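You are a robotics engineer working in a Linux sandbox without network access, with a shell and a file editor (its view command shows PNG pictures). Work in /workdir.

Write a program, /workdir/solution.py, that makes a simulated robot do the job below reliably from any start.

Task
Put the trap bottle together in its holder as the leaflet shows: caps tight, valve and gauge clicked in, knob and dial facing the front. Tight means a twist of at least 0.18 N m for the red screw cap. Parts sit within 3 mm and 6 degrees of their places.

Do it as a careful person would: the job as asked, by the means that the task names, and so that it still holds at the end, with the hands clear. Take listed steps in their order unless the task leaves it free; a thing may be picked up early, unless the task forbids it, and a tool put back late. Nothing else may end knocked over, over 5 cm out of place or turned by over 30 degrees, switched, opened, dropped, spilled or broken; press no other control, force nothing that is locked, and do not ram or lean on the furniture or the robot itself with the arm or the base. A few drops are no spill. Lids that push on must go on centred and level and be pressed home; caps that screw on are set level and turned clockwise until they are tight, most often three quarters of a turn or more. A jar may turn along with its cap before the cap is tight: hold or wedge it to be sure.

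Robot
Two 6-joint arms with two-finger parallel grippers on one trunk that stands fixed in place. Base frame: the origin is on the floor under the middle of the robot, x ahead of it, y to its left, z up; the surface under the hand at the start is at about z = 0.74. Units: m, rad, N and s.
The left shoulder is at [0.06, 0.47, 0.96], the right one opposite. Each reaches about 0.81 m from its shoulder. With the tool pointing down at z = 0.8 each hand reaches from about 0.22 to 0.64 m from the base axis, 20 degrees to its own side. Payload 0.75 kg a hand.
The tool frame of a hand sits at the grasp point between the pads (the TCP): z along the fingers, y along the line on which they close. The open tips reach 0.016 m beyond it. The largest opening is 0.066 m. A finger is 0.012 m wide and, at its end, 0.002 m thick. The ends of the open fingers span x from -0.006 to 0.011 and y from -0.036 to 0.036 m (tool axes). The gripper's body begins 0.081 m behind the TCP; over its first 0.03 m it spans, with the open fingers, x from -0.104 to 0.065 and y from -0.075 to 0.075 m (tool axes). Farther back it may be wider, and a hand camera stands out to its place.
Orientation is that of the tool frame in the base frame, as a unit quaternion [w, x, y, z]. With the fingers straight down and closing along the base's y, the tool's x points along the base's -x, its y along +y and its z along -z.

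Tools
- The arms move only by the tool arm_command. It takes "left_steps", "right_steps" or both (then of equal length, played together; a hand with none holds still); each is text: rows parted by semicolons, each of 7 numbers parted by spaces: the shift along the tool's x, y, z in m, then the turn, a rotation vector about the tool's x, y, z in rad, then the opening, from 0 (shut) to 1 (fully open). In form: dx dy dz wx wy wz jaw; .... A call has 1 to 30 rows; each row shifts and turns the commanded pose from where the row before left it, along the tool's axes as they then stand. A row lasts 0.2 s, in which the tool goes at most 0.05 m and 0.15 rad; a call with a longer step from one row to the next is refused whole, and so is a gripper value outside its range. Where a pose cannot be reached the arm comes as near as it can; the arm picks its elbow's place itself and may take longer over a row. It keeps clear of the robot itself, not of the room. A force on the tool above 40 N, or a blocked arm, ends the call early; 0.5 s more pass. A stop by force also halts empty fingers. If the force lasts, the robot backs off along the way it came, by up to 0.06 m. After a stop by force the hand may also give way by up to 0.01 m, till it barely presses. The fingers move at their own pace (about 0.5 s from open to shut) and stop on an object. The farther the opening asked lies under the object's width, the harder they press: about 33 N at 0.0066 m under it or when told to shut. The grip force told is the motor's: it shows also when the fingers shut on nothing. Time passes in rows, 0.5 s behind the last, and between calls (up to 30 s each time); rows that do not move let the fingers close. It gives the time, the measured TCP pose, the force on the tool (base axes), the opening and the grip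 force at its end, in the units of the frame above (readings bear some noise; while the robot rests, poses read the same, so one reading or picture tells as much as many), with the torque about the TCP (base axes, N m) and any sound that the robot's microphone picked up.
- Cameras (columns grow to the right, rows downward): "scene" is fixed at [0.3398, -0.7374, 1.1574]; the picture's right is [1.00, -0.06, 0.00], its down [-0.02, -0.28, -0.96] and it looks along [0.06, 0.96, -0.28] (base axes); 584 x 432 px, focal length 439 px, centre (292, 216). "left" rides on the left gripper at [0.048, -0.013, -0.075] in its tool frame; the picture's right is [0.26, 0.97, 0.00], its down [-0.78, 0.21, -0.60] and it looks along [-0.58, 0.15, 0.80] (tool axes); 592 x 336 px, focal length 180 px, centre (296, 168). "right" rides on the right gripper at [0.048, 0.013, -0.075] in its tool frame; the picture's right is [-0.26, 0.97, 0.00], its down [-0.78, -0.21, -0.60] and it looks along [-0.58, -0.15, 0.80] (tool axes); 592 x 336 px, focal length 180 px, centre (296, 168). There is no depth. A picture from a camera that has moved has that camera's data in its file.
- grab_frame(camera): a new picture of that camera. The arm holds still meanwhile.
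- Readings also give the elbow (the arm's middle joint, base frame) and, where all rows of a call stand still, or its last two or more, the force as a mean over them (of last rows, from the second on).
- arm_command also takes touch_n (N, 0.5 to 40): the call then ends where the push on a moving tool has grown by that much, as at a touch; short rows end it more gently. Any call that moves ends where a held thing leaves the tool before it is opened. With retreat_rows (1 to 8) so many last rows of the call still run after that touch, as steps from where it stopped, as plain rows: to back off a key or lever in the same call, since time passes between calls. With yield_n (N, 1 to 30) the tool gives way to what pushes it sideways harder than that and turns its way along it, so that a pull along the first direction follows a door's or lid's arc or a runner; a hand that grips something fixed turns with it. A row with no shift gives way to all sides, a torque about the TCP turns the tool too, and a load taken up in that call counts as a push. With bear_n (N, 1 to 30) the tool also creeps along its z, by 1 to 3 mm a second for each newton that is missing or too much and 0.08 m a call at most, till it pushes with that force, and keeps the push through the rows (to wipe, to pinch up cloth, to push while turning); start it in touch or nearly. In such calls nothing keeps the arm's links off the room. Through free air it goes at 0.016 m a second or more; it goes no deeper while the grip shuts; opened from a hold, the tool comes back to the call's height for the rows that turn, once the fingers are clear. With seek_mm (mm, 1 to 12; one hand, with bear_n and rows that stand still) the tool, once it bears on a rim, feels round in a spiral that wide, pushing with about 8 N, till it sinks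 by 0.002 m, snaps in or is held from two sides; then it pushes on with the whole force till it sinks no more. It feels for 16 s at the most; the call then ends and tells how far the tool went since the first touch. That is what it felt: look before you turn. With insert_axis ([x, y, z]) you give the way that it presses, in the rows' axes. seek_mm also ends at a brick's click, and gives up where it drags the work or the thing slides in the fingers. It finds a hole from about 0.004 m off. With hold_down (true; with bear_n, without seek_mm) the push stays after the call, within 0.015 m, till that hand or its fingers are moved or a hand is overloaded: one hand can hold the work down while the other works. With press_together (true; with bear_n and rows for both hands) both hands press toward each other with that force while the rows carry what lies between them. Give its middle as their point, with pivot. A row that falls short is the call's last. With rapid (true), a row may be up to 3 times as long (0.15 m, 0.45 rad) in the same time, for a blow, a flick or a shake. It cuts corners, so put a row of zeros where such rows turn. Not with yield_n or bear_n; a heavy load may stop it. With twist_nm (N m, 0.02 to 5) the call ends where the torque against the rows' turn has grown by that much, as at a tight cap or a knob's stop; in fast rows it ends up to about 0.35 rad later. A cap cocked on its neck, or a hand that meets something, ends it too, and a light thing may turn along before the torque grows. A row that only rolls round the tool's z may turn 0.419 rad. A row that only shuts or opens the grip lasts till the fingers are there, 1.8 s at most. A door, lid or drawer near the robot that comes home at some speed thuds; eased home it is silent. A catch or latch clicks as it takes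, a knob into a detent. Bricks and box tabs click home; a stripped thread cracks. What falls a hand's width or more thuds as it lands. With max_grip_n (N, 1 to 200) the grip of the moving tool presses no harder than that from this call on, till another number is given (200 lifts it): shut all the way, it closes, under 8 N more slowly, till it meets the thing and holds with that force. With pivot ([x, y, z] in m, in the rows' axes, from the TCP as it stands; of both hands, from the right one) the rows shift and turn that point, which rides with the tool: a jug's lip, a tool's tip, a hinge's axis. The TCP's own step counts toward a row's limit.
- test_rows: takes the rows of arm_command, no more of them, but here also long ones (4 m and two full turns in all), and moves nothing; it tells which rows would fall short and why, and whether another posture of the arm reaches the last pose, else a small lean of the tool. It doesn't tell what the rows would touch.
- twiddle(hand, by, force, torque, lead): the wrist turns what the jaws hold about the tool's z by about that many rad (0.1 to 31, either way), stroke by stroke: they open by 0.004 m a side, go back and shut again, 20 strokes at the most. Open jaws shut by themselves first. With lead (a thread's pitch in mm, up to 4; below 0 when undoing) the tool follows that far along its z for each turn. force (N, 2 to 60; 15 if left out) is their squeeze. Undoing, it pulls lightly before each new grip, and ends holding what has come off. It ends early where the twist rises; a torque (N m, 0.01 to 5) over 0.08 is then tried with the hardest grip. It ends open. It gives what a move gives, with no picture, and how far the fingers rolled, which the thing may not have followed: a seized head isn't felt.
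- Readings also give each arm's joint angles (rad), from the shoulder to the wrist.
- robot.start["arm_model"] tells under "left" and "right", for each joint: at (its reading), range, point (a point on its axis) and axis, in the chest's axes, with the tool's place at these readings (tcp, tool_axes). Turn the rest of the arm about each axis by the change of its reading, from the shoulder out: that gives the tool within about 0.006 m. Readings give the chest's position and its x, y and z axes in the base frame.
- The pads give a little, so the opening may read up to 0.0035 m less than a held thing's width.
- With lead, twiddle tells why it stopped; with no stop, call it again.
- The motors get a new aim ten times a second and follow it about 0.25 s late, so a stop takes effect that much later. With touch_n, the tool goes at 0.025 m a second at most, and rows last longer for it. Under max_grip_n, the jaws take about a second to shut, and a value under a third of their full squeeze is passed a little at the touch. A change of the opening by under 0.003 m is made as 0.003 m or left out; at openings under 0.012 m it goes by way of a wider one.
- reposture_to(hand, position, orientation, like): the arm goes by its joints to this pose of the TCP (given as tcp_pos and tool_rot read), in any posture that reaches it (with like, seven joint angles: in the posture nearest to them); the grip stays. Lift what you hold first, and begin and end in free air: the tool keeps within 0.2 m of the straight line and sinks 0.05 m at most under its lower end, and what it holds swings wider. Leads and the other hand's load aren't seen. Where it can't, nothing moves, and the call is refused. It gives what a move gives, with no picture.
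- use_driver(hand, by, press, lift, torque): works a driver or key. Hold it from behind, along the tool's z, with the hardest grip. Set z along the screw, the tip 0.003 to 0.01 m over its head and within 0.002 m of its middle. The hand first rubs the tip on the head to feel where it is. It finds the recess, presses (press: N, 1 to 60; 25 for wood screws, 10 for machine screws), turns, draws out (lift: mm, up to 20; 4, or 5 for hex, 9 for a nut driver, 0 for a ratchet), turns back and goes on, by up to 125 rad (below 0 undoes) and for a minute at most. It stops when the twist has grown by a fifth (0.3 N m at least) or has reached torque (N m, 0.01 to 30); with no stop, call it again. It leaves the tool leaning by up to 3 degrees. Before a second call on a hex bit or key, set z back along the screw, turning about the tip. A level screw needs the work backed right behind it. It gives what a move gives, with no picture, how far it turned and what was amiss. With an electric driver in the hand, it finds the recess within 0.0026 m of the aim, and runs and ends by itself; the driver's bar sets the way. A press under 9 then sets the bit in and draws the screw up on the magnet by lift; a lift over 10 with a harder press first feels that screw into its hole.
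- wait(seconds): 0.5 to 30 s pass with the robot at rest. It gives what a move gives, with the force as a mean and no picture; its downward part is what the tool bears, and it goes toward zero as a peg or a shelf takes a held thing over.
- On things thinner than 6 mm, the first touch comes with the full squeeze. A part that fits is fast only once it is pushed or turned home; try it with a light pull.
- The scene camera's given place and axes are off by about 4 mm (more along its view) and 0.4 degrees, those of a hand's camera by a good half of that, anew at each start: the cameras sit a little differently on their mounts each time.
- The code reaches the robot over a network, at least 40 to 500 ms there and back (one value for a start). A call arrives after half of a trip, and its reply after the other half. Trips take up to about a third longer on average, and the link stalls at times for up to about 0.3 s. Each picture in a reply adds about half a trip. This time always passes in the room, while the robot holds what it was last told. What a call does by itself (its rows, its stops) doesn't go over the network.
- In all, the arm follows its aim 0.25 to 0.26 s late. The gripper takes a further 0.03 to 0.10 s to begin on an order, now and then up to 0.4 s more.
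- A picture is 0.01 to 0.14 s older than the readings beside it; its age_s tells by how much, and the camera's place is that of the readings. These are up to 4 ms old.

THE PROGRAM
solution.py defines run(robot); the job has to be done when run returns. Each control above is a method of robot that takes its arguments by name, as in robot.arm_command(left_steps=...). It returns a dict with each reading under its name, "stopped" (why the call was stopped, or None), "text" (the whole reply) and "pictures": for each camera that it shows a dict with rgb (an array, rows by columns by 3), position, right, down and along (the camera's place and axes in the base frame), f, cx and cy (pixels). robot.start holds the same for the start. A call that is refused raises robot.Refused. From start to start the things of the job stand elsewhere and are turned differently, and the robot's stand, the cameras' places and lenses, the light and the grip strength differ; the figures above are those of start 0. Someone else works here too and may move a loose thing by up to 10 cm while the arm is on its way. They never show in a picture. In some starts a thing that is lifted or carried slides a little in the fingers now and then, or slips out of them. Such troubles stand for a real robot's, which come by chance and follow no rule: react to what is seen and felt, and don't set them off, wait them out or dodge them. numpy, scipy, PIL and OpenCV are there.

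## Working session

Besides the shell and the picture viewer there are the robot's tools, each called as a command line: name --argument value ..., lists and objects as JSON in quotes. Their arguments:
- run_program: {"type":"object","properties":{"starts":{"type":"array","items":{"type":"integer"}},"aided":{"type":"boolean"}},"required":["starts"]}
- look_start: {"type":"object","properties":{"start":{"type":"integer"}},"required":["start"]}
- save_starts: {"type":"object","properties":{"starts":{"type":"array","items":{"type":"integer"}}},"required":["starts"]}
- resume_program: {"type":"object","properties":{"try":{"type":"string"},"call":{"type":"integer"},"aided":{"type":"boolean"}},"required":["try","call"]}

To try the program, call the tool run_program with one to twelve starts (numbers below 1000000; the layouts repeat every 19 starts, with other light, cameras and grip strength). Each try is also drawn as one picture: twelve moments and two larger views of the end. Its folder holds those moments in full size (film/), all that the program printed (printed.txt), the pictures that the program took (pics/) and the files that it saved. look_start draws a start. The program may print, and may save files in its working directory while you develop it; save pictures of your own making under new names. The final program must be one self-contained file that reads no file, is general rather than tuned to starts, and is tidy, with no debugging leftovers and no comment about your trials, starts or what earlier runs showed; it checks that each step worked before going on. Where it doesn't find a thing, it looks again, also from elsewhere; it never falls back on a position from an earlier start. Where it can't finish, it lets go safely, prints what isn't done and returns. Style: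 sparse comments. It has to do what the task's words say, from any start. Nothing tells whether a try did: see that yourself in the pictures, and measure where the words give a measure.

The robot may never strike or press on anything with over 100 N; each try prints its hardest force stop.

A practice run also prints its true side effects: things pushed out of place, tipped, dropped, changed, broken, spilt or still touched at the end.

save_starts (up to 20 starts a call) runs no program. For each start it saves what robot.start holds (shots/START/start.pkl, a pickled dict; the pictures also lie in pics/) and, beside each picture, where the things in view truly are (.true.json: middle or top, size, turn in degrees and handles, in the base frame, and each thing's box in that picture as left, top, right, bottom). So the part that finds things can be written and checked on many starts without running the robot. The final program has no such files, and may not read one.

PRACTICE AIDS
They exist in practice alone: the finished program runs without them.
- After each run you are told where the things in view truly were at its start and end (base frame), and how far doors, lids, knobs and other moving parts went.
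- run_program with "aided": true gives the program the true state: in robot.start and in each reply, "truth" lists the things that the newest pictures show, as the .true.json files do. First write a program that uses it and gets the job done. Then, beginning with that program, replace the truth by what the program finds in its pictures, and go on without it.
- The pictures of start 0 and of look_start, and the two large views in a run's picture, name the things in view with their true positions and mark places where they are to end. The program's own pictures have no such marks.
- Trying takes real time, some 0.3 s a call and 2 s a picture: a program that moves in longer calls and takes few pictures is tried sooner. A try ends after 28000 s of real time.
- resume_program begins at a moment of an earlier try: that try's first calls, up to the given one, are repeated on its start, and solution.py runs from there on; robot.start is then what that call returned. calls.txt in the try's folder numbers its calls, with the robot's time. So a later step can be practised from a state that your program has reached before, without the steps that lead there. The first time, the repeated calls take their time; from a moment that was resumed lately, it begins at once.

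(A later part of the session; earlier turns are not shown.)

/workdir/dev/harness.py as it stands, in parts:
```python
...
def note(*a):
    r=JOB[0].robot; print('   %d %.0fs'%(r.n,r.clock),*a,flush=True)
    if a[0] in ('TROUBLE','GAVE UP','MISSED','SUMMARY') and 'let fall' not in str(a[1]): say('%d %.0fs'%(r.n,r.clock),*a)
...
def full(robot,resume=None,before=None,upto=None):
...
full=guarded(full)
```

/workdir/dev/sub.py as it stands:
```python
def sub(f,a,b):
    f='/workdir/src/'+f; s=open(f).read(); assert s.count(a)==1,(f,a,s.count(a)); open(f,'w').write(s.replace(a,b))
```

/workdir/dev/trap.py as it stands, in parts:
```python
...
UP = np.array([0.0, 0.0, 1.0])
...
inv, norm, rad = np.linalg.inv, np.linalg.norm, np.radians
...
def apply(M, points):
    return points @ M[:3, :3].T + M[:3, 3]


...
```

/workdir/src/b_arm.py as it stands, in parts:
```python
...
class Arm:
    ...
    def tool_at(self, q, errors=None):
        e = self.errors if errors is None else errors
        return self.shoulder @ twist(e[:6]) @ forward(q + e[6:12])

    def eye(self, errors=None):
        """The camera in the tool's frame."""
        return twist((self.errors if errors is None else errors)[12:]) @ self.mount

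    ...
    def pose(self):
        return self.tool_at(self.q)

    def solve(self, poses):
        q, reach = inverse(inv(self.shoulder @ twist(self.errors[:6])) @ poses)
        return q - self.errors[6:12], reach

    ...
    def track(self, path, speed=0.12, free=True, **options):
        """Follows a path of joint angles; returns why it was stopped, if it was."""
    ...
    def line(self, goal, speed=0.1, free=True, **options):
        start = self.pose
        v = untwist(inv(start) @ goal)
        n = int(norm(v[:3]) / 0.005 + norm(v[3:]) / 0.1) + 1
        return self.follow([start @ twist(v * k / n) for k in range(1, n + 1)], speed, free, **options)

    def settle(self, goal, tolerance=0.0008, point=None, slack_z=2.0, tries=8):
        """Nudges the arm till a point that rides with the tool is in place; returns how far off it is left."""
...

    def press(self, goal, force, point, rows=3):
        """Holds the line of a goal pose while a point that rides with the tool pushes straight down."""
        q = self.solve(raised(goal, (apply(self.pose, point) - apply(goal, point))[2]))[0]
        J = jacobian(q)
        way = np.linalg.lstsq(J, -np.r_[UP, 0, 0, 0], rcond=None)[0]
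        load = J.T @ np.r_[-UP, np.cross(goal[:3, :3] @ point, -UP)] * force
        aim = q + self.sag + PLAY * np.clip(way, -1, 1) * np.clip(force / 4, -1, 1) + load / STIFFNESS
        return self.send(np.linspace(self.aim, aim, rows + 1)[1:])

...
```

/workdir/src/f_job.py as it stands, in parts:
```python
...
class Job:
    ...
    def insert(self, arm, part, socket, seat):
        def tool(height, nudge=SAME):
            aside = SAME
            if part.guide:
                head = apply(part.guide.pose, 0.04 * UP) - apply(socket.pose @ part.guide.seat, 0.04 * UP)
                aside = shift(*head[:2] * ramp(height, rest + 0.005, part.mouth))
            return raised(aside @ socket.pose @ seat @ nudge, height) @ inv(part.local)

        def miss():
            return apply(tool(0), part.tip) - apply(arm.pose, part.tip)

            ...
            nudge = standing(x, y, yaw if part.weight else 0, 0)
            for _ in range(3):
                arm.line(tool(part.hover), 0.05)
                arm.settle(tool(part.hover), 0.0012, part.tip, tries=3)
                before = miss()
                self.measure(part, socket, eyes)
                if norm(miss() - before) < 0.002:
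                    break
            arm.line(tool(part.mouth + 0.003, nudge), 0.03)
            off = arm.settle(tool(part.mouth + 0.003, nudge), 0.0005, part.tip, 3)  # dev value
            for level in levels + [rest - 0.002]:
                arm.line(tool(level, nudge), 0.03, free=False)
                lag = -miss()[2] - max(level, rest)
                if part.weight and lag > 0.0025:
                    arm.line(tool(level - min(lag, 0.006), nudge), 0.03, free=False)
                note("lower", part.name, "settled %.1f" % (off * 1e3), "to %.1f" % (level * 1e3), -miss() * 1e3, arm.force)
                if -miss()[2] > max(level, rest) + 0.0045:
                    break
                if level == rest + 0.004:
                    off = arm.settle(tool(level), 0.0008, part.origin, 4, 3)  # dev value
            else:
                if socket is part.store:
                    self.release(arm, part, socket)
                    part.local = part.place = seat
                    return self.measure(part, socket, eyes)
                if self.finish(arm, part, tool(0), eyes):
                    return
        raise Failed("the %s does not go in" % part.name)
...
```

```bash
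cd /workdir; cat dev/harness.py; cat dev/t34.py; cat dev/sent.py; python dev/t34.py 032 036 | tail -60
```

```text
import sys,os,pickle,time,io,traceback; sys.path.insert(0,'/workdir/dev')
import numpy as np, cv2, trap
from trap import *
np.set_printoptions(precision=1,suppress=True,linewidth=200)
Grip.__new__.__defaults__=(False,)
def wrap(a): return (a+PI)%(2*PI)-PI
BODIES={k:v for k,v in vars(trap).items() if isinstance(v,Body)}
class P(pickle.Pickler):
    def persistent_id(s,o):
        if isinstance(o,Proxy) or type(o).__name__ in('Robot','R'): return 'robot'
        if isinstance(o,Body):
            for k,v in BODIES.items():
                if v is o: return k
class U(pickle.Unpickler):
    def persistent_load(s,k): return s.robot if k=='robot' else BODIES[k]
def dumps(o): b=io.BytesIO(); P(b).dump(o); return b.getvalue()
def loads(b,robot=None): u=U(io.BytesIO(b)); u.robot=robot; return u.load()
def load(path,robot=None): return loads(open(path,'rb').read(),robot)
class Proxy:
    def __init__(s,r): s.r=r; s.n=0; s.start=r.start; s.Refused=r.Refused; s.truth=None; s.clock=0; s.t0=time.time()
    def __getattr__(s,k):
        f=getattr(s.r,k)
        def call(**a):
            s.n+=1; x=f(**a); s.clock=x.get('clock',s.clock)
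            if x.get('truth'): s.truth=x['truth']
            extra=[l for l in x.get('text','').split('\n') if l.startswith('heard')]
            if extra or x.get('stopped'): print('      [%d %.0fs]'%(s.n,s.clock),x.get('stopped') or '',*extra)
            return x
        return call
_vi=View.__init__
def vinit(s,arm,picture,arms): _vi(s,arm,picture,arms); s.picture=picture; s.truth=getattr(arm.robot,'truth',None); s.n=getattr(arm.robot,'n',0)
View.__init__=vinit
View.__getstate__=lambda s:{k:v for k,v in s.__dict__.items() if k not in('light','image','grain','masks')}
def revive(v):
    d=dict(v.__dict__); q=v.arm.q; _vi(v,v.arm,v.picture,list(v.hands)); v.arm.q=q; v.__dict__.update(d); return v
NAMES={'stand':'tube stand','block':'fitting','cap':'screw cap','bottle':'three','long':'long dip','short':'short out','valve':'vent valve','gauge':'vacuum gauge'}
def true_of(thing,T):
    key=[v for k,v in NAMES.items() if k in thing.name]
    c=[t for t in T or [] if key and key[0] in t['name']]
    if not c: return None
    if thing.local is None or any(getattr(x,'local',1) is None for x in thing.lineage()[:-1]): return c[0]
    return min(c,key=lambda t:norm(np.array(t['centre'])-thing.pose[:3,3]))
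def middle(thing):
    return apply(thing.pose,thing.body.middle)
def versus(thing,T):
    t=true_of(thing,T)
    if t is None: return '%s: -'%thing.name
    if thing.local is None: return '%s true %s'%(thing.name,t['centre'])
    return '%s: d%s yaw %.0f/%.0f tilt %.1f/%s'%(thing.name,(middle(thing)-t['centre'])*1e3,np.degrees(wrap(yaw_of(thing.pose)+PI/2)),t.get('yaw',0),np.degrees(lean_of(thing.pose)),t.get('tilt'))
def overlay(v,things,scale=1,crop=None,others=None):
    im=cv2.resize(v.picture['rgb'],None,fx=scale,fy=scale,interpolation=cv2.INTER_CUBIC)
    for t in things:
        _,px,n,l,g=v.outline(t,others or things)
        for p,gl in zip(px*scale,g):
            x,y=int(p[0]),int(p[1]); r=max(scale//3,1); im[y:y+r,x:x+r]=(255,0,255) if gl else (0,255,0)
    if crop is not None:
        c=v.project(np.array(crop[0])); h=crop[1]*scale; im=cv2.getRectSubPix(im,(2*h,2*h),(float(np.clip(c[0],0,592))*scale,float(np.clip(c[1],0,336))*scale))
    return im
JOB=[None]; VIEWS=[]; COUNT=[0]
def note(*a):
    r=JOB[0].robot; print('   %d %.0fs'%(r.n,r.clock),*a,flush=True)
    if a[0] in ('TROUBLE','GAVE UP','MISSED','SUMMARY') and 'let fall' not in str(a[1]): say('%d %.0fs'%(r.n,r.clock),*a)
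OUT=[sys.stdout]
LAST=[None]
def say(*a):
    t=' '.join(map(str,a))[:130]
    if t.split(' ',2)[-1]!=LAST[0]: OUT[0].write(t+'\n'); OUT[0].flush()
    LAST[0]=t.split(' ',2)[-1]
def stage(job,name):
    r=job.robot; open('stage_%d.pkl'%r.n,'wb').write(dumps(job)); print('== stage %d after %s, clock %.0f, real %.0f'%(r.n,name,r.clock,time.time()-r.t0),flush=True)
trap.note=note; trap.stage=stage
_look=Job.look
def look(s,arm):
    v=_look(s,arm); VIEWS.append(v); v.before=dumps(([t.local for t in s.space.things],)); return v
Job.look=look
def logged(name):
    f=getattr(Job,name)
    def g(s,*a,**k):
        VIEWS.clear()
        try: return f(s,*a,**k)
        finally:
            if VIEWS:
                part=[x for x in a if isinstance(x,Thing)]
                open('%s_%d.pkl'%(name,s.robot.n),'wb').write(dumps((s,list(VIEWS),part)))
                T=[t for v in VIEWS for t in v.truth or []]
                if T:
                    things=s.space.things[1:] if not part else [t for t in part if t is not s.holder]
                    print('         truth',' | '.join(versus(t,T) for t in things))
            VIEWS.clear()
    setattr(Job,name,g)
for n in ('survey','confirm','measure','search','inspect'):
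    if hasattr(Job,n): logged(n)
def rebuilt(old,r):
    """a fresh Job (present specs) with the old one's state"""
    class R: start=pickle.load(open('/workdir/shots/0/start.pkl','rb'))
    job=Job(R()); job.robot=r; m=dict(zip(old.arms+old.space.things,job.arms+job.space.things))
    for a in old.arms: m[a].__dict__.update(a.__dict__)
    for t in old.space.things:
        m[t].local=t.local; m[t].parent=m.get(t.parent)
        for k in ('done','clicked','lost','grip','place'):
            if k in t.__dict__: setattr(m[t],k,t.__dict__[k])
    job.space.room=room_around(job.holder.pose); job.space.middle=job.holder.pose[:2,3]; return job
def start(robot,resume=None):
    OUT[0]=sys.stdout; sys.stdout=open('log.txt','w')
    r=Proxy(robot)
    if resume:
        old=load(resume,r); r.n=int(resume.split('_')[-1][:-4]); job=rebuilt(old,r)
    else: job=Job(r)
    JOB[0]=job; return job

def full(robot,resume=None,before=None,upto=None):
    job=start(robot,resume)
    if not resume: job.survey(); stage(job,'survey')
    for p in job.parts:
        if p.done: continue
        if upto is not None and job.parts.index(p)>upto: return
        if before: before(job,p)
        n=job.robot.n
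        try: job.install(p); note('DONE',p.name); say('done',p.name,job.robot.n-n)
        except Exception as e:
            traceback.print_exc(file=sys.stdout); note('GAVE UP',p.name,repr(e))
            open('fail_%d.pkl'%job.robot.n,'wb').write(dumps((job,list(VIEWS),[p])))
            if p.parent in job.arms or p is job.bottle or not before or p.name=='valve': break
            p.local=None; p.parent=None; p.lost=False
            for q in job.parts:
                if q.guide is p: q.guide=None
    job.leave()
    VIEWS.clear()
    for a in job.arms: job.look(a)
DROP=[None]
_travel=Space.travel; _track=Arm.track; _send=Arm.send
ARMED=[None]
def travel(s,arm,goal,speed=0.2):
    if DROP[0] is not None and s.load(arm): ARMED[0]=DROP[0]; DROP[0]=None
    try: return _travel(s,arm,goal,speed)
    finally: ARMED[0]=None
def track(arm,path,speed=0.12,free=True,**o):
    if ARMED[0] is None: return _track(arm,path,speed,free,**o)
    frac=ARMED[0]; ARMED[0]=None
    path=np.vstack([arm.q,path]); tips=forward(path)[:,:3,3]; s=np.r_[0,np.cumsum(norm(np.diff(tips,axis=0),axis=1))]
    k=max(int(np.searchsorted(s,frac*s[-1])),1); _track(arm,path[1:k+1],speed)
    arm.grip(arm.gap+0.012); arm.grip(0); raise Failed('let fall')
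SENT=[]
def send(arm,aims,**o):
    q0,a0,sag=arm.q.copy(),arm.aim.copy(),arm.sag.copy()
    try: return _send(arm,aims,**o)
    finally:
        caller=[f.name for f in traceback.extract_stack()[-7:-1]]
        SENT.append(dict(n=getattr(arm.robot,'n',0),hand=arm.hand,q0=q0,a0=a0,sag=sag,aims=np.array(aims),q=arm.q.copy(),aim=arm.aim.copy(),force=arm.force,torque=arm.torque,gap=arm.gap,caller=caller,o=o))
Space.travel=travel; Arm.track=track; Arm.send=send
def dropping(robot,names=None,lo=0.05,hi=0.9,resume=None):
    def before(job,p):
        DROP[0]=None
        if p is not job.bottle and (names is None or any(n in p.name for n in names)):
            DROP[0]=np.random.default_rng(int(abs(job.arms[0].errors[0])*1e8)+job.robot.n).uniform(lo,hi)
    full(robot,resume,before=before)
def guarded(f):
    def g(*a,**k):
        try: return f(*a,**k)
        except Exception as e:
            traceback.print_exc(file=sys.stdout); say('CRASH',repr(e))
        finally:
            sys.stdout.flush(); pickle.dump(SENT,open('sent.pkl','wb'))
    return g
full=guarded(full)
import glob,re,sys,collections
import numpy as np
R=collections.defaultdict(list)
for f in sorted(sum([glob.glob('/workdir/runs/%s*/log.txt'%b) for b in sys.argv[1:]],[])):
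    hand=None; seq=collections.defaultdict(list); last=None
    for l in open(f):
        m=re.search(r"plan \[\('(\w+)', 'lean (\d+)'",l)
        if m: hand=m.group(1)[0]+m.group(2)
        m=re.search(r'lower (.*?) settled ([\d.]+) to ([-\d.]+) \[(.*?)\] \[(.*?)\]',l)
        if m:
            name,to,v=m.group(1),float(m.group(3)),np.array(m.group(4).split(),float)
            rest={'bottle':0,'long tube':4.5,'short tube':4.5,'valve':11.3,'gauge':1}.get(name,9)
            if v[2]>max(to,rest)+4.5: seq[name].append('%s:MISS%s@%s'%(hand,v[:2],m.group(2)))
            elif to<rest: seq[name].append(hand+':ok')
    for n,s in seq.items(): R[n].append((f.split('/')[-2][-3:],s))
for n,r in R.items():
    print(n,'first-try %d/%d'%(sum('ok' in s[0] for _,s in r),len(r)))
    for k,s in r:
        if any('MISS' in x for x in s) or n=='gauge': print('    ',k,' '.join(s)[:200])
import sys; sys.path.insert(0,'/workdir/dev')
from harness import *
S=pickle.load(open(sys.argv[1]+'/sent.pkl','rb'))
lo,hi=int(sys.argv[2]),int(sys.argv[3])
for s in S:
    if lo<=s['n']<=hi:
        d=(forward(s['q'])-forward(s['q0']))[:3,3]*1e3
        print(s['n'],s['hand'][0],[c for c in s['caller'] if c in('settle','line','press','grip','travel')],len(s['aims']),'dq',(s['q']-s['q0'])*1e3,'lag',(s['aim']-s['q'])*1e3,'sag',s['sag']*1e3,'dx',d,'F',s['force'])
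bottle first-try 23/23
long tube first-try 22/23
     116 l45:MISS[ 1.  -3.5]@0.9 l45:ok
short tube first-try 23/23
left cap first-try 23/23
right cap first-try 23/23
valve first-try 21/23
     115 l35:MISS[ 1.9 -2.5]@1.4 l35:ok
     123 l25:MISS[ 1.1 -1.4]@2.5 l25:ok
gauge first-try 13/21
     114 l40:MISS[ 4.7 -4.4]@1.5 l40:ok
     115 l50:ok
     117 r50:MISS[1.9 2.5]@0.4 r50:ok
     118 l40:MISS[ 3.  -0.8]@0.6 l40:ok
     119 r50:ok
     120 l40:ok
     121 l50:ok
     122 r50:ok
     124 r40:ok
     125 r50:MISS[2.9 1.9]@0.4 r50:ok
     126 l40:MISS[ 1.8 -3.8]@0.5 l40:ok
     138 r50:ok
     139 l40:MISS[ 1.6 -3.6]@0.4 l40:MISS[ 0.9 -2.6]@0.3 l40:MISS[-1.4 -3.5]@1.4 l40:MISS[ 2.9 -2. ]@0.4 l40:MISS[ 1.7 -5.2]@1.4 l40:MISS[-0.2 -1.1]@0.2 l42:MISS[ 1.3 -3.6]@0.1 l42:ok
     140 l50:ok
     141 r50:ok
     142 l30:ok
     143 r40:ok
     144 r50:ok
     145 l40:MISS[ 2.3 -2.5]@0.5 l40:MISS[ 0.6 -3.6]@0.3 l40:ok
     146 l40:MISS[ 1.7 -2.2]@0.7 l40:MISS[ 1.8 -2.7]@2.1 l40:ok
     147 r50:ok
```

```bash
cd /workdir; ls runs | tail -30; grep -n "lower gauge\|locate gauge\|plan \[\|truth" runs/036_start139/log.txt | tail -48 | cut -c1-220; python dev/sent.py runs/036_start139 444 464
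```

```text
032_start122
032_start123
032_start124
032_start125
033_start126
033_start127
033_start128
033_start129
033_start130
033_start131
033_start132
033_start133
033_start134
033_start135
033_start136
033_start137
034_start126
035_start126
036_start126
036_start138
036_start139
036_start140
036_start141
036_start142
036_start143
036_start144
036_start145
036_start146
036_start147
036_start148
152:         truth right cap: d[ 7.  -3.1  1. ] yaw -93/-1 tilt 0.9/0
166:         truth right cap: d[ 6.6 -2.5  0.9] yaw -92/174 tilt 0.4/0 | bottle: d[ 6.7 -2.8  0.8] yaw -92/-92 tilt 0.1/0
169:   384 747s plan [('left', 'lean 35', 'bottle', 'tilt 0')]
171:         truth valve: d[ 6.2 -1.9  0.6] yaw -90/-92 tilt 0.2/0
173:         truth valve: d[ 6.2 -1.7  0.7] yaw -90/-92 tilt 0.1/0
175:         truth valve: d[ 7.5 -2.2 -0. ] yaw -90/-92 tilt 0.3/1
177:   396 769s plan [('left', 'lean 35', 'bottle', 'tilt 0')]
179:         truth valve: d[ 6.8 -1.9 -0.9] yaw -90/-92 tilt 0.6/1
181:         truth valve: d[ 6.8 -1.8  0.5] yaw -92/-93 tilt 0.5/0 | bottle: d[ 6.6 -1.4  0.2] yaw -92/-92 tilt 0.1/0
183:         truth valve: d[ 6.3 -1.   0.7] yaw -90/-91 tilt 0.3/1 | bottle: d[ 6.4 -1.4  0.2] yaw -92/-92 tilt 0.1/0
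190:         truth valve: d[ 5.8 -1.5 -0.1] yaw -90/-91 tilt 1.2/1 | bottle: d[ 6.8 -0.6  0.2] yaw -92/-92 tilt 0.1/0
193:   428 813s plan [('left', 'lean 40', 'valve', 'tilt 1')]
195:         truth gauge: d[ 6.7 -1.9  0.1] yaw -92/-92 tilt 0.3/0
197:         truth gauge: d[ 6.  -1.6  0. ] yaw -94/-92 tilt 0.4/0
199:         truth gauge: d[ 7.1 -2.7 -0.1] yaw -95/-95 tilt 1.2/1
201:   442 838s plan [('left', 'lean 40', 'valve', 'tilt 1')]
203:         truth gauge: d[ 8.2 -2.6 -0.8] yaw -90/-90 tilt 1.6/1
204:   451 853s locate gauge like 0.35 [[0.49, 227.82], [0.52, 222.58]] change [ 1.2 -1.1  0.6  9.  -1.7 -3.1] off [ 0.7  0.4 19.9  9.2  3.3 -4.9]
205:         truth gauge: d[ 7.6 -1.1 -0.1] yaw -91/-90 tilt 1.0/0 | valve: d[ 6.5 -1.4 -0.3] yaw -91/-91 tilt 1.2/1
206:   454 858s lower gauge settled 0.4 to -1.0 [ 1.6 -3.6 10.9] [ 0.2  2.3 12.8]
207:   457 859s locate gauge like 0.36 [[0.5, 224.52], [0.5, 223.05]] change [  1.3  -1.5  -0.3  11.7  -5.  -15. ] off [  0.2  -0.6  19.   10.7  -4.3 -15.2]
208:         truth gauge: d[ 6.9 -0.8  0.3] yaw -91/-90 tilt 1.8/1 | valve: d[ 6.7 -1.2  0.1] yaw -90/-91 tilt 1.9/2
209:   462 867s lower gauge settled 0.3 to -1.0 [ 0.9 -2.6 10.8] [-2.2  2.8  8.6]
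210:   466 869s locate gauge like 0.35 [[0.52, 220.51], [0.5, 214.06]] change [ 0.4 -0.3 -0.2  3.8 10.6  2.3] off [-0.   0.9 17.9 10.7  5.9  5.4]
211:         truth gauge: d[ 6.4 -0.8  0.3] yaw -90/-89 tilt 1.8/1 | valve: d[ 6.7 -1.3  0.3] yaw -91/-91 tilt 2.4/2
212:   476 882s lower gauge settled 1.4 to -1.0 [-1.4 -3.5 10.9] [-1.   0.8 12. ]
213:   480 884s locate gauge like 0.35 [[0.51, 220.13], [0.48, 224.33]] change [ -0.7  -0.3   0.5 -13.4  -9.8  13.7] off [ -1.2  -0.3  20.2 -12.2 -10.1  15.4]
214:         truth gauge: d[ 6.2 -1.   0.3] yaw -90/-89 tilt 2.8/3 | valve: d[ 6.4 -1.2 -0. ] yaw -91/-91 tilt 1.9/2
215:   489 896s lower gauge settled 0.4 to -1.0 [ 2.9 -2.  11.1] [ 1.1  1.6 10.6]
216:   492 898s locate gauge like 0.36 [[0.49, 223.8], [0.41, 218.18]] change [  0.4  -0.3   0.5 -38.6  15.2 -12. ] off [ -0.6  -0.6  20.  -35.3  13.2  -4.3]
217:         truth gauge: d[ 6.7 -1.   0.1] yaw -91/-89 tilt 3.3/3 | valve: d[ 6.6 -1.2  0. ] yaw -91/-91 tilt 2.2/2
218:   502 911s lower gauge settled 1.4 to -1.0 [ 1.7 -5.2 11.4] [ 0.1  1.7 11.6]
219:   506 913s locate gauge like 0.32 [[0.46, 224.11], [0.48, 225.99]] change [ 0.6  0.  -0.5  3.7 -5.4  2. ] off [ 0.2  0.1 15.5  3.3 -8.6  7.4]
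220:         truth gauge: d[ 6.8 -1.6 -0. ] yaw -91/-89 tilt 2.9/3 | valve: d[ 6.6 -1.   0.4] yaw -91/-91 tilt 2.5/2
221:   508 917s lower gauge settled 0.2 to -1.0 [-0.2 -1.1  8.9] [-1.9  2.2  5.8]
225:         truth gauge: d[ 6.6 -0.7  0.6] yaw -91/-89 tilt 2.3/2
226:   511 920s plan [('left', 'lean 42', 'valve', 'tilt 2')]
228:         truth gauge: d[ 6.7 -1.4  0.5] yaw -90/-88 tilt 2.5/2
229:   520 935s locate gauge like 0.31 [[0.46, 223.87], [0.46, 218.04]] change [ 0.5 -0.5 -0.2  0.6  0.1 18.9] off [ 0.3 -0.6 17.1 -0.4 -2.9 31.9]
230:         truth gauge: d[ 6.1 -0.7  0.6] yaw -90/-89 tilt 3.0/2 | valve: d[ 6.  -1.1  0.5] yaw -92/-92 tilt 2.9/3
231:   528 946s lower gauge settled 0.1 to -1.0 [ 1.3 -3.6 10.4] [-0.6  2.5 10.9]
232:   531 947s locate gauge like 0.32 [[0.47, 223.79], [0.41, 221.62]] change [ -0.5  -0.6   0.2  -5.8  10.6 -18.8] off [-0.7  0.6 20.3  0.3 11.2 -5.4]
233:         truth gauge: d[ 6.7 -1.6  0.8] yaw -91/-90 tilt 2.4/2 | valve: d[ 6.7 -0.7  0.5] yaw -91/-91 tilt 2.9/3
234:   534 950s locate gauge like 0.30 [[0.48, 228.25], [0.41, 223.57]] change [  0.3  -0.3  -0.4  -4.   -2.6 -12.9] off [-0.2 -0.3 18.2 -4.9 -2.8  0.2]
235:         truth gauge: d[ 6.7 -0.8 -0.2] yaw -90/-89 tilt 3.4/3 | valve: d[ 6.6 -0.7  0.7] yaw -90/-91 tilt 3.2/3
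236:   538 956s lower gauge settled 0.4 to -1.0 [-0.6 -0.3  0.8] [-0.5  0.5  4.1]
242:   547 966s locate gauge like 0.33 [[0.48, 254.88], [0.49, 246.63]] change [ 0.7  0.1 -1.  -2.7 -0.6 27.3] off [ 0.7  0.1  0.  -2.7 -0.6 38.3]
243:         truth gauge: d[ 6.8 -1.6 -0.4] yaw -89/-88 tilt 3.1/2 | valve: d[ 6.7 -1.8  0.5] yaw -91/-92 tilt 3.0/2
445 r ['travel', 'travel'] 18 dq [1455.8  848.7 -702.7 -870.7 -387.3  794.8] lag [ -5.  -11.9 -37.   -1.2   3.1  -1.7] sag [-19.1 -22.1  -7.   19.1   1.8 -20.5] dx [ 83.  541.6 -43.3] F [-1.3 -5.  -0.6]
446 l ['line'] 3 dq [ -4.7   8.7  54.3 -23.2 -55.6  46.8] lag [-10.3 -23.1  12.1   4.5 -13.6  -2.1] sag [ -5.3 -31.3  -1.2   3.9 -11.9  -4.5] dx [ -2.   -2.9 -19.9] F [ 0.3 -0.1  0.6]
447 l ['settle'] 1 dq [ -3.5  -2.7   8.1   8.2   3.4 -13.6] lag [ -7.3 -49.4   5.8   5.4  -9.2   1.4] sag [ -5.8 -31.3   0.7   6.  -11.   -5.6] dx [-2.9  0.7 -2.3] F [ 5.2 -2.5 -1.6]
448 l ['settle'] 1 dq [ -0.6  -4.2  -0.4  -4.9 -14.9  10.3] lag [  1.3 -47.  -15.1   1.2  -1.3   1.6] sag [ -5.8 -33.1  -1.5   3.9 -11.   -4. ] dx [ 2.2 -1.9  3.8] F [ 0.2 -0.8 -2. ]
449 l ['settle'] 1 dq [ 0.8 -0.  -7.5  4.2 14.   4.2] lag [  2.7 -32.2  -9.8   4.4  -2.7  -2. ] sag [ -3.5 -32.8  -3.7   4.3  -5.5  -3.4] dx [-0.7  0.9  1.7] F [-2.2  1.8 -1.3]
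452 l ['line'] 1 dq [ -1.    3.9  15.9   6.7 -15.4  -8.9] lag [ -7.2 -17.   -1.5   8.9  -3.8  -6.6] sag [ -2.1 -32.8  -2.    4.3  -5.9  -3.4] dx [ 0.3  1.2 -8.1] F [-0.2  0.9 -0.6]
453 l ['settle'] 1 dq [ -1.7   6.9 -18.7   4.3  15.   -0.6] lag [ -5.8 -23.2  -6.3   5.2  -9.    3.7] sag [ -2.4 -32.1  -6.5   4.9  -3.1  -2.8] dx [-0.1 -1.3  1.6] F [-5.8  3.5 -0.9]
454 l ['line'] 4 dq [  1.8  -6.2  31.4 -31.8 -43.2  29.3] lag [ -3.6  -6.2  17.4  16.3 -11.3   4.1] sag [ -2.4 -32.1  -1.6   4.9  -7.8  -1.7] dx [ 1.4 -2.3 -2.5] F [ 0.2  2.3 12.8]
455 l ['line'] 1 dq [ -0.9   1.  -37.7  35.2  48.8 -34.5] lag [ -6.7 -49.5  -4.2   5.4 -10.   -6.7] sag [ -2.4 -32.1  -1.6   4.9  -7.8  -1.7] dx [-0.7  2.8  7.3] F [ 0.1 -0.2 -1.4]
458 l ['line'] 1 dq [ -7.1  -7.6  19.3  11.6 -26.5 -12. ] lag [ -6.6 -43.3  11.9  11.2 -13.9 -11.1] sag [ -2.4 -32.1   1.8   3.4 -10.6  -2. ] dx [-0.5 -1.2 -2.4] F [ 3.5 -2.3 -1. ]
459 l ['settle'] 1 dq [ -0.6   8.5   2.7   6.9   0.2 -12.6] lag [ -2.1 -21.2  -0.    7.8 -10.5  -2.1] sag [ -2.5 -30.5   2.1   7.  -10.5  -5.7] dx [-0.2  1.  -6.8] F [-4.3  3.8  0.2]
460 l ['settle'] 1 dq [ 0.3  0.4 -9.5 -5.5  3.4  5.4] lag [ -2.4 -53.1  -0.    5.  -13.9   5.5] sag [ -2.5 -33.1   2.1   5.6 -10.5  -1.6] dx [ 0.6 -1.5  3.6] F [-0.5 -0.4 -3.4]
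461 l ['settle'] 1 dq [ -0.3  -8.1  14.1   2.5 -10.5   7.7] lag [ -2.1 -47.8   4.9   9.5  -6.9  -0.4] sag [ -2.5 -35.9   2.1   5.6 -10.5   0.1] dx [-0.3  1.1 -0. ] F [ 6.9 -5.2 -0.8]
462 l ['line'] 4 dq [  0.9   0.   16.5 -22.4 -23.9  21.8] lag [ -3.   -7.   16.9  11.3 -14.1   5.8] sag [ -2.5 -34.6  -1.3   5.6  -7.    0.1] dx [ 0.4 -2.  -2.7] F [-2.2  2.8  8.6]
463 l ['line'] 1 dq [  0.4   1.5 -43.9  28.8  46.2 -33.9] lag [ -3.4 -35.9   0.7   6.6  -9.2  -4.8] sag [ -2.5 -34.6  -1.3   5.6  -7.    0.1] dx [ 1.   1.8 10. ] F [-2.9  2.8 -2.1]
464 l ['settle'] 1 dq [ 0.2 -0.1  7.7 -8.6 -3.8  3. ] lag [ -7.5 -50.4  17.7   6.9 -15.3  -3.5] sag [ -2.5 -34.6   4.5   4.3  -9.8  -0.1] dx [-1.1 -0.4 -1.7] F [ 4.8 -3.6  0. ]
```

```bash
cd /workdir; cat src/a_kin.py; grep -n -A14 "^VALVE\b\|^GAUGE\b" src/c_shapes.py | head -60; for s in 032_start114 032_start117 032_start118 032_start125 036_start126 036_start139 036_start145 036_start146 032_start115 032_start123; do echo $s $(grep "== stage" runs/$s/log.txt | awk '{printf "%s:%s ", $3, $5}'); done
```

```text
"""Assembles the trap bottle: bottle into holder, tubes, caps, vent valve, gauge."""
import collections
import contextlib
import functools
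import itertools

import cv2
import numpy as np
from scipy.linalg import block_diag
from scipy.spatial import ConvexHull
from scipy.spatial.transform import Rotation

PI = np.pi
TABLE = 0.74
UP = np.array([0.0, 0.0, 1.0])
SIDE = {"left": -1.0, "right": 1.0}
inv, norm, rad = np.linalg.inv, np.linalg.norm, np.radians


class Failed(Exception):
    """A step did not work."""


# ---------------------------------------------------------------- poses

def turn(axis, angle):
    angle = np.asarray(angle, float)
    i, j = (axis + 1) % 3, (axis + 2) % 3
    M = np.zeros(angle.shape + (4, 4))
    M[..., 3, 3] = M[..., axis, axis] = 1
    M[..., i, i] = M[..., j, j] = np.cos(angle)
    M[..., j, i] = np.sin(angle)
    M[..., i, j] = -np.sin(angle)
    return M


def shift(x=0.0, y=0.0, z=0.0):
    x, y, z = np.broadcast_arrays(x, y, z)
    M = np.tile(np.eye(4), x.shape + (1, 1))
    M[..., 0, 3], M[..., 1, 3], M[..., 2, 3] = x, y, z
    return M


def twist(v):
    M = shift(*v[:3])
    M[:3, :3] = Rotation.from_rotvec(v[3:]).as_matrix()
    return M


def untwist(M):
    return np.r_[M[:3, 3], Rotation.from_matrix(M[:3, :3]).as_rotvec()]


def apply(M, points):
    return points @ M[:3, :3].T + M[:3, 3]


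def standing(x, y, yaw=0.0, z=TABLE):
    return shift(x, y, z) @ turn(2, yaw)


def raised(M, height):
    return shift(z=height) @ M


def yaw_of(M):
    return np.arctan2(M[1, 0] - M[0, 1], M[0, 0] + M[1, 1])


def lean_of(M):
    return np.arccos(np.clip(M[2, 2], -1, 1))


def hand_pose(point, heading, lean, roll=0.0):
    """Fingers at a point, leaning from straight down toward a heading; roll 0 has the camera behind."""
    return shift(*point) @ turn(2, heading) @ turn(1, PI - np.asarray(lean)) @ turn(2, roll)


# ---------------------------------------------------------------- arm geometry

UPPER, ELBOW_OFFSET, FORE, WRIST = 0.3, 0.05955, 0.3, 0.2
Q_LOW = np.array([-2.9, -1.7, 0.2, -2.9, 0.3, -2.92])
Q_HIGH = np.array([2.9, 1.15, 3.0, 2.9, 2.1, 2.92])


def links(q):
    """Joint frames from the shoulder out, then the tool."""
    a = turn(2, q[..., 0])
    b = a @ turn(1, q[..., 1])
    c = b @ shift(ELBOW_OFFSET, 0, UPPER) @ turn(1, q[..., 2])
    d = c @ shift(z=FORE) @ turn(2, q[..., 3])
    e = d @ turn(1, q[..., 4])
    return a, b, c, d, e, e @ turn(2, q[..., 5]) @ shift(z=WRIST)


def forward(q):
    return links(q)[5]


def jacobian(q):
    frames = links(q)
    axes = np.array([F[:3, k] for F, k in zip(frames, (2, 1, 1, 2, 1, 2))])
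    arms = frames[5][:3, 3] - np.array([F[:3, 3] for F in frames])
    return np.vstack([np.cross(axes, arms).T, axes.T])


def inverse(M):
    """Joint angles for tool poses in the shoulder's frame, and the reach left over."""
    w = M[..., :3, 3] - WRIST * M[..., :3, 2]
    r, d = np.hypot(w[..., 0], w[..., 1]), norm(w, axis=-1)
    a, skew = np.hypot(UPPER, ELBOW_OFFSET), np.arctan2(ELBOW_OFFSET, UPPER)
    bend = np.arccos(np.clip((d * d - a * a - FORE ** 2) / (2 * a * FORE), -1, 1))
    q0 = np.arctan2(w[..., 1], w[..., 0])
    q1 = np.arctan2(r, w[..., 2]) - np.arctan2(FORE * np.sin(bend), a + FORE * np.cos(bend)) - skew
    W = turn(1, -q1 - bend - skew) @ turn(2, -q0) @ M
    q = [q0, q1, bend + skew, np.arctan2(W[..., 1, 2], W[..., 0, 2]),
         np.arccos(np.clip(W[..., 2, 2], -1, 1)), np.arctan2(W[..., 2, 1], -W[..., 2, 0])]
    return np.stack(q, -1), a + FORE - d
185:VALVE = Body(Round(0.0118, 0, VALVE_TOP, "tbsh", 0.0047, colour="black"), Round(0.009, -0.017, 0, "bs", colour="white"),
186-             Round(0.0088, 0.0178, 0.028, at=shift(z=0.0114) @ FORWARD, colour="yellow"))
187:GAUGE = Body(Round(0.0239, -0.0104, 0.0102, at=shift(z=0.033) @ FORWARD), Round(0.0077, 0, 0.009, "s"),
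188-             Round(0.0039, -0.011, 0, "bs"))
189-DIAL, BRASS = circle(0.013, 0.0102)[0][:, ::-1] + 0.033 * UP, np.outer(np.linspace(-0.009, 0.006, 12), UP)
190-
191-
192-def tube(length, colour):
193-    return Body(Round(0.0115, 0, 0.002, "t", colour=colour), Round(0.0057, 0.002, 0.037, "s", colour=colour),
194-                Round(0.005, 0.037, 0.040, "th", 0.003, colour=colour), Round(0.007, -0.005, 0, "s", colour=colour),
195-                Round(0.0039, -length, -0.008, "bs", colour=colour))
196-
197-
198-LONG_TUBE, SHORT_TUBE = tube(0.118, "white"), tube(0.032, "blue")
199-
200-
201-@functools.lru_cache(None)
032_start114 38:survey, 50:bottle, 58:bottle, 76:bottle, 77:bottle, 83:bottle, 118:bottle, 129:long 157:long 173:short 203:short 210:left 231:left 244:left 273:left 348:left 363:right 390:right 452:right 464:valve, 484:valve, 500:gauge, 545:gauge,
032_start117 38:survey, 48:bottle, 54:bottle, 65:bottle, 100:bottle, 113:long 143:long 157:short 184:short 195:left 219:left 278:left 293:right 320:right 384:right 397:valve, 433:valve, 447:gauge, 487:gauge,
032_start118 38:survey, 50:bottle, 56:bottle, 67:bottle, 97:bottle, 111:long 149:long 165:short 198:short 211:left 235:left 305:left 315:right 343:right 428:right 442:valve, 477:valve, 481:gauge, 501:gauge, 511:gauge, 557:gauge,
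032_start125 38:survey, 49:bottle, 84:bottle, 96:long 134:long 147:short 180:short 197:left 223:left 284:left 296:right 322:right 379:right 391:valve, 417:valve, 429:gauge, 460:gauge,
036_start126 38:survey, 48:bottle, 75:bottle, 88:long 116:long 130:short 161:short 177:left 200:left 256:left 267:right 289:right 356:right 368:valve, 397:valve, 409:gauge, 412:gauge, 442:gauge, 466:gauge,
036_start139 38:survey, 51:bottle, 58:bottle, 70:bottle, 99:bottle, 111:long 143:long 159:short 183:short 198:left 222:left 285:left 295:right 321:right 384:right 396:valve, 428:valve, 442:gauge, 508:gauge, 547:gauge,
036_start145 38:survey, 49:bottle, 81:bottle, 96:long 126:long 143:short 168:short 182:left 184:left 205:left 268:left 279:right 307:right 375:right 391:valve, 421:valve, 437:gauge, 501:gauge,
036_start146 38:survey, 53:bottle, 79:bottle, 95:long 126:long 140:short 167:short 182:left 220:left 282:left 294:right 319:right 386:right 401:valve, 442:valve, 458:gauge, 525:gauge,
032_start115 38:survey, 51:bottle, 58:bottle, 64:bottle, 85:bottle, 103:bottle, 104:bottle, 109:bottle, 140:bottle, 153:long 182:long 194:short 226:short 238:left 266:left 329:left 343:right 372:right 456:right 470:valve, 521:valve, 532:gauge, 561:gauge,
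032_start123 38:survey, 53:bottle, 86:bottle, 99:long 129:long 145:short 182:short 198:left 224:left 292:left 295:right 314:right 328:right 351:right 416:right 428:valve, 474:valve, 479:gauge, 573:gauge, 651:gauge,
```

```bash
cd /workdir; cp -r src src_v36; cat dev/sub.py; python - <<'E'
import sys; sys.path.insert(0,'dev')
from sub import sub
sub('src/b_arm.py','''    def press(self, goal, force, point, rows=3):''','''    def dive(self, goal, point, above=0.006, below=0.005):
        """Sinks a point through its place in a goal pose. Joints that stick and slip by turns would make it stray,
        so the wrist takes aim and the shoulder alone lowers it."""
        target, (shoulder, *wrist) = apply(goal, point), np.eye(6)[[1, 3, 4]]

        def rates(q):
            here, *there = (apply(self.tool_at(q + 1e-4 * joint), point) for joint in (0, shoulder, *wrist))
            return np.transpose(there - here) / 1e-4

        q = self.solve(goal)[0]
        sink = shoulder / -rates(q)[2, 0]
        self.settle(self.tool_at(q - above * sink), 0.0015, point, 3, 4)
        for tries_left in range(6, -1, -1):
            J = rates(self.q)
            swing, *trim = np.linalg.solve(J.T @ J + 1e-4 * np.eye(3), J.T @ (target - apply(self.pose, point)))
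            note("trim", J[:, 1:] @ trim * 1e3, "swing %.1f" % (swing * 1e3))
            if norm(J[:, 1:] @ trim) < 0.0004 or not tries_left:
                break
            self.track([self.q + np.clip(trim, -0.015, 0.015) @ wrist])
        self.track([self.q + swing * shoulder + below * sink], 0.03, free=False)

    def press(self, goal, force, point, rows=3):''')
sub('src/f_job.py','''            arm.line(tool(part.mouth + 0.003, nudge), 0.03)
            off = arm.settle(tool(part.mouth + 0.003, nudge), 0.0005, part.tip, 3)  # dev value
''','''            if part.weight or part.guide:
                arm.line(tool(part.mouth + 0.003, nudge), 0.03)
                arm.settle(tool(part.mouth + 0.003, nudge), 0.0005, part.tip, 3)
            else:
                arm.dive(tool(part.mouth - 0.001, nudge), part.tip)
                note("dived", part.name, -miss() * 1e3 - UP * part.mouth * 1e3, arm.force)
''')
sub('src/f_job.py','''note("lower", part.name, "settled %.1f" % (off * 1e3), ''','''note("lower", part.name, "settled 0.0", ''')
sub('src/f_job.py','''off = arm.settle(tool(level), 0.0008, part.origin, 4, 3)  # dev value''','''arm.settle(tool(level), 0.0008, part.origin, 4, 3)''')
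E
python dev/build.py
cat > solution.py <<'E'
import sys; sys.path.insert(0,'/workdir/dev')
from harness import *
import harness
def run(robot):
    fin=Job.finish; count=[0]
    def finish(s,arm,part,pose,eyes):
        count[0]+=1
        if count[0]<6: return False
        return fin(s,arm,part,pose,eyes)
    Job.finish=finish
    trap.NUDGES=[(0,0,0)]*8
    full(robot,'/workdir/runs/036_start139/stage_442.pkl')
E
```

```text
def sub(f,a,b):
    f='/workdir/src/'+f; s=open(f).read(); assert s.count(a)==1,(f,a,s.count(a)); open(f,'w').write(s.replace(a,b))Traceback (most recent call last):
  File "<stdin>", line 3, in <module>
  File "/workdir/dev/sub.py", line 2, in sub
    f='/workdir/src/'+f; s=open(f).read(); assert s.count(a)==1,(f,a,s.count(a)); open(f,'w').write(s.replace(a,b))
                           ~~~~^^^
FileNotFoundError: [Errno 2] No such file or directory: '/workdir/src/src/b_arm.py'
```

resume_program --try "036_start139" --call 442 --aided true

```text
start 139: the program ran to its end; ended at 1084 s after 241 calls; force stops 0; side effects: none; picture: runs/037_start139/film.png
truly, at the start (base frame, m): three-neck bottle middle [0.443, -0.209, 0.81], turned 14.0 degrees; long dip tube middle [0.54, 0.234, 0.833], turned -79.0 degrees; short outlet tube middle [0.55, 0.183, 0.876], turned -79.0 degrees; red screw cap middle [0.296, 0.21, 0.749], turned -158.0 degrees; red screw cap middle [0.382, 0.181, 0.749], turned -62.0 degrees; vent valve middle [0.361, 0.004, 0.782], turned -92.0 degrees; vacuum gauge middle [0.367, -0.061, 0.789], turned -92.0 degrees; yellow vial middle [0.46, 0.765, 0.774], turned -90.0 degrees; fitting block middle [0.368, -0.031, 0.753], turned -92.0 degrees; blue vial middle [0.512, 0.765, 0.774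], turned -90.0 degrees; red vial middle [0.564, 0.765, 0.774], turned -90.0 degrees; vial block middle [0.538, 0.765, 0.749], turned -90.0 degrees; tap block middle [0.538, 0.7, 0.749], turned -90.0 degrees; cartridge block middle [0.538, 0.635, 0.749], turned -90.0 degrees; valve part block middle [0.448, 0.95, 0.749], turned -90.0 degrees; green vial middle [0.616, 0.765, 0.774], turned -90.0 degrees
truly, at the end (base frame, m): three-neck bottle middle [0.47, 0.04, 0.816], turned -92.0 degrees; long dip tube middle [0.485, 0.076, 0.847], turned -62.0 degrees; short outlet tube middle [0.482, 0.002, 0.89], turned -64.0 degrees; red screw cap middle [0.485, 0.076, 0.883], turned -105.0 degrees; red screw cap middle [0.482, 0.002, 0.883], turned 174.0 degrees; vent valve middle [0.477, 0.039, 0.88], turned -93.0 degrees; vacuum gauge middle [0.487, 0.038, 0.936], turned -90.0 degrees; orange lead middle [0.359, -0.542, 0.743]; orange lead middle [0.359, -0.447, 0.743]; orange plug middle [0.451, -0.566, 0.746], turned 90.0 degrees; orange plug middle [0.451, -0.519, 0.746], turned 90.0 degrees; orange plug middle [0.451, -0.471, 0.746], turned 90.0 degrees; orange plug middle [0.451, -0.424, 0.746], turned 90.0 degrees; orange lead middle [0.359, -0.352, 0.743]; orange plug middle [0.451, -0.376, 0.746], turned 90.0 degrees; yellow vial middle [0.46, 0.765, 0.774], turned -90.0 degrees
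529 923s TROUBLE the gauge does not go in
done gauge 232
```

```bash
cd /workdir; grep "lower gauge" runs/037_start139/log.txt | cut -c1-120; python - <<'E'
import sys; sys.path.insert(0,'dev')
from sub import sub
sub('b_arm.py','''    def press(self, goal, force, point, rows=3):''','''    def dive(self, goal, point, above=0.006, below=0.005):
        """Sinks a point through its place in a goal pose. Joints that stick and slip by turns would make it stray,
        so the wrist takes aim and the shoulder alone lowers it."""
        target, (shoulder, *wrist) = apply(goal, point), np.eye(6)[[1, 3, 4]]

        def rates(q):
            here, *there = (apply(self.tool_at(q + 1e-4 * joint), point) for joint in (0, shoulder, *wrist))
            return np.transpose(there - here) / 1e-4

        q = self.solve(goal)[0]
        sink = shoulder / -rates(q)[2, 0]
        self.settle(self.tool_at(q - above * sink), 0.0015, point, 3, 4)
        for tries_left in range(6, -1, -1):
            J = rates(self.q)
            swing, *trim = np.linalg.solve(J.T @ J + 1e-4 * np.eye(3), J.T @ (target - apply(self.pose, point)))
            note("trim", J[:, 1:] @ trim * 1e3, "swing %.1f" % (swing * 1e3))
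            if norm(J[:, 1:] @ trim) < 0.0004 or not tries_left:
                break
            self.track([self.q + np.clip(trim, -0.015, 0.015) @ wrist])
        self.track([self.q + swing * shoulder + below * sink], 0.03, free=False)

    def press(self, goal, force, point, rows=3):''')
sub('f_job.py','''            arm.line(tool(part.mouth + 0.003, nudge), 0.03)
            off = arm.settle(tool(part.mouth + 0.003, nudge), 0.0005, part.tip, 3)  # dev value
''','''            if part.weight or part.guide:
                arm.line(tool(part.mouth + 0.003, nudge), 0.03)
                arm.settle(tool(part.mouth + 0.003, nudge), 0.0005, part.tip, 3)
            else:
                arm.dive(tool(part.mouth - 0.001, nudge), part.tip)
                note("dived", part.name, -miss() * 1e3 - UP * part.mouth * 1e3, arm.force)
''')
sub('f_job.py','''note("lower", part.name, "settled %.1f" % (off * 1e3), ''','''note("lower", part.name, "settled 0.0", ''')
sub('f_job.py','''off = arm.settle(tool(level), 0.0008, part.origin, 4, 3)  # dev value''','''arm.settle(tool(level), 0.0008, part.origin, 4, 3)''')
E
python dev/build.py && grep -c "def dive" dev/trap.py
```

```text
   458 858s lower gauge settled 2.4 to -1.0 [ 2.  -3.1 11.1] [-0.4  0.4 11.3]
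   464 864s lower gauge settled 0.2 to -1.0 [ 2.5 -3.  11.5] [-1.1  3.3 10.6]
   475 873s lower gauge settled 0.4 to -1.0 [-1.5 -0.5  1.3] [-1.1  2.2  3.7]
   490 887s lower gauge settled 0.7 to -1.0 [ 2.3 -2.3 10.8] [ 0.3  1.  10.2]
   499 895s lower gauge settled 0.4 to -1.0 [ 1.4 -3.4 10.3] [ 1.6  1.7 11. ]
   512 907s lower gauge settled 0.7 to -1.0 [ 0.9 -3.3 10.5] [ 1.   2.1 11.3]
   522 916s lower gauge settled 0.4 to -1.0 [-0.8 -0.1  1.4] [ 0.2 -0.2  2. ]
   529 923s lower gauge settled 0.4 to -1.0 [-0.5 -0.1  1.4] [-0.7  1.7  5.6]
   549 948s lower gauge settled 0.2 to -1.0 [-0.6 -0.4  1.5] [-0.9  2.3  4.7]
   556 955s lower gauge settled 0.4 to -1.0 [ 1.1 -2.6 10.4] [ 1.1  2.7 12.6]
   569 966s lower gauge settled 0.7 to -1.0 [ 0.4 -2.   9.4] [-0.2  0.7  8.3]
   582 978s lower gauge settled 0.5 to -1.0 [ 3.5 -1.  11.3] [0.1 2.2 9.5]
   592 987s lower gauge settled 0.3 to -1.0 [ 0.7 -3.2 10.6] [-0.1  1.7  9.8]
   608 1000s lower gauge settled 0.5 to -1.0 [ 0.9 -3.  10.3] [-1.1  2.8 11. ]
   623 1014s lower gauge settled 0.3 to -1.0 [ 1.5 -3.1 11.3] [ 0.   2.5 12.5]
   633 1023s lower gauge settled 0.5 to -1.0 [ 1.3 -1.5 10.2] [-1.5  3.4  8.8]
   651 1047s lower gauge settled 0.4 to -1.0 [-1.1 -0.2  0.7] [0.7 0.9 6.8]
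   665 1059s lower gauge settled 0.5 to -1.0 [-0.5 -0.1  1.5] [1.3 1.2 5.3]
1
```

resume_program --try "036_start139" --call 442 --aided true

```text
start 139: the program ran to its end; ended at 1031 s after 182 calls; force stops 0; side effects: none; picture: runs/038_start139/film.png
truly, at the start (base frame, m): three-neck bottle middle [0.443, -0.209, 0.81], turned 14.0 degrees; long dip tube middle [0.54, 0.234, 0.833], turned -79.0 degrees; short outlet tube middle [0.55, 0.183, 0.876], turned -79.0 degrees; red screw cap middle [0.296, 0.21, 0.749], turned -158.0 degrees; red screw cap middle [0.382, 0.181, 0.749], turned -62.0 degrees; vent valve middle [0.361, 0.004, 0.782], turned -92.0 degrees; vacuum gauge middle [0.367, -0.061, 0.789], turned -92.0 degrees; yellow vial middle [0.46, 0.765, 0.774], turned -90.0 degrees; fitting block middle [0.368, -0.031, 0.753], turned -92.0 degrees; blue vial middle [0.512, 0.765, 0.774], turned -90.0 degrees; red vial middle [0.564, 0.765, 0.774], turned -90.0 degrees; vial block middle [0.538, 0.765, 0.749], turned -90.0 degrees; tap block middle [0.538, 0.7, 0.749], turned -90.0 degrees; cartridge block middle [0.538, 0.635, 0.749], turned -90.0 degrees; valve part block middle [0.448, 0.95, 0.749], turned -90.0 degrees; green vial middle [0.616, 0.765, 0.774], turned -90.0 degrees
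truly, at the end (base frame, m): three-neck bottle middle [0.47, 0.04, 0.816], turned -92.0 degrees; long dip tube middle [0.485, 0.076, 0.847], turned -62.0 degrees; short outlet tube middle [0.482, 0.002, 0.89], turned -64.0 degrees; red screw cap middle [0.485, 0.076, 0.883], turned -105.0 degrees; red screw cap middle [0.482, 0.002, 0.883], turned 174.0 degrees; vent valve middle [0.477, 0.039, 0.88], turned -93.0 degrees; vacuum gauge middle [0.486, 0.037, 0.937], turned -87.0 degrees; orange lead middle [0.359, -0.542, 0.743]; orange lead middle [0.359, -0.447, 0.743]; orange plug middle [0.451, -0.566, 0.746], turned 90.0 degrees; orange plug middle [0.451, -0.519, 0.746], turned 90.0 degrees; orange plug middle [0.451, -0.471, 0.746], turned 90.0 degrees; orange plug middle [0.451, -0.424, 0.746], turned 90.0 degrees; orange lead middle [0.359, -0.352, 0.743]; orange plug middle [0.451, -0.376, 0.746], turned 90.0 degrees; yellow vial middle [0.46, 0.765, 0.774], turned -90.0 degrees
528 924s TROUBLE the gauge does not go in
done gauge 172
```

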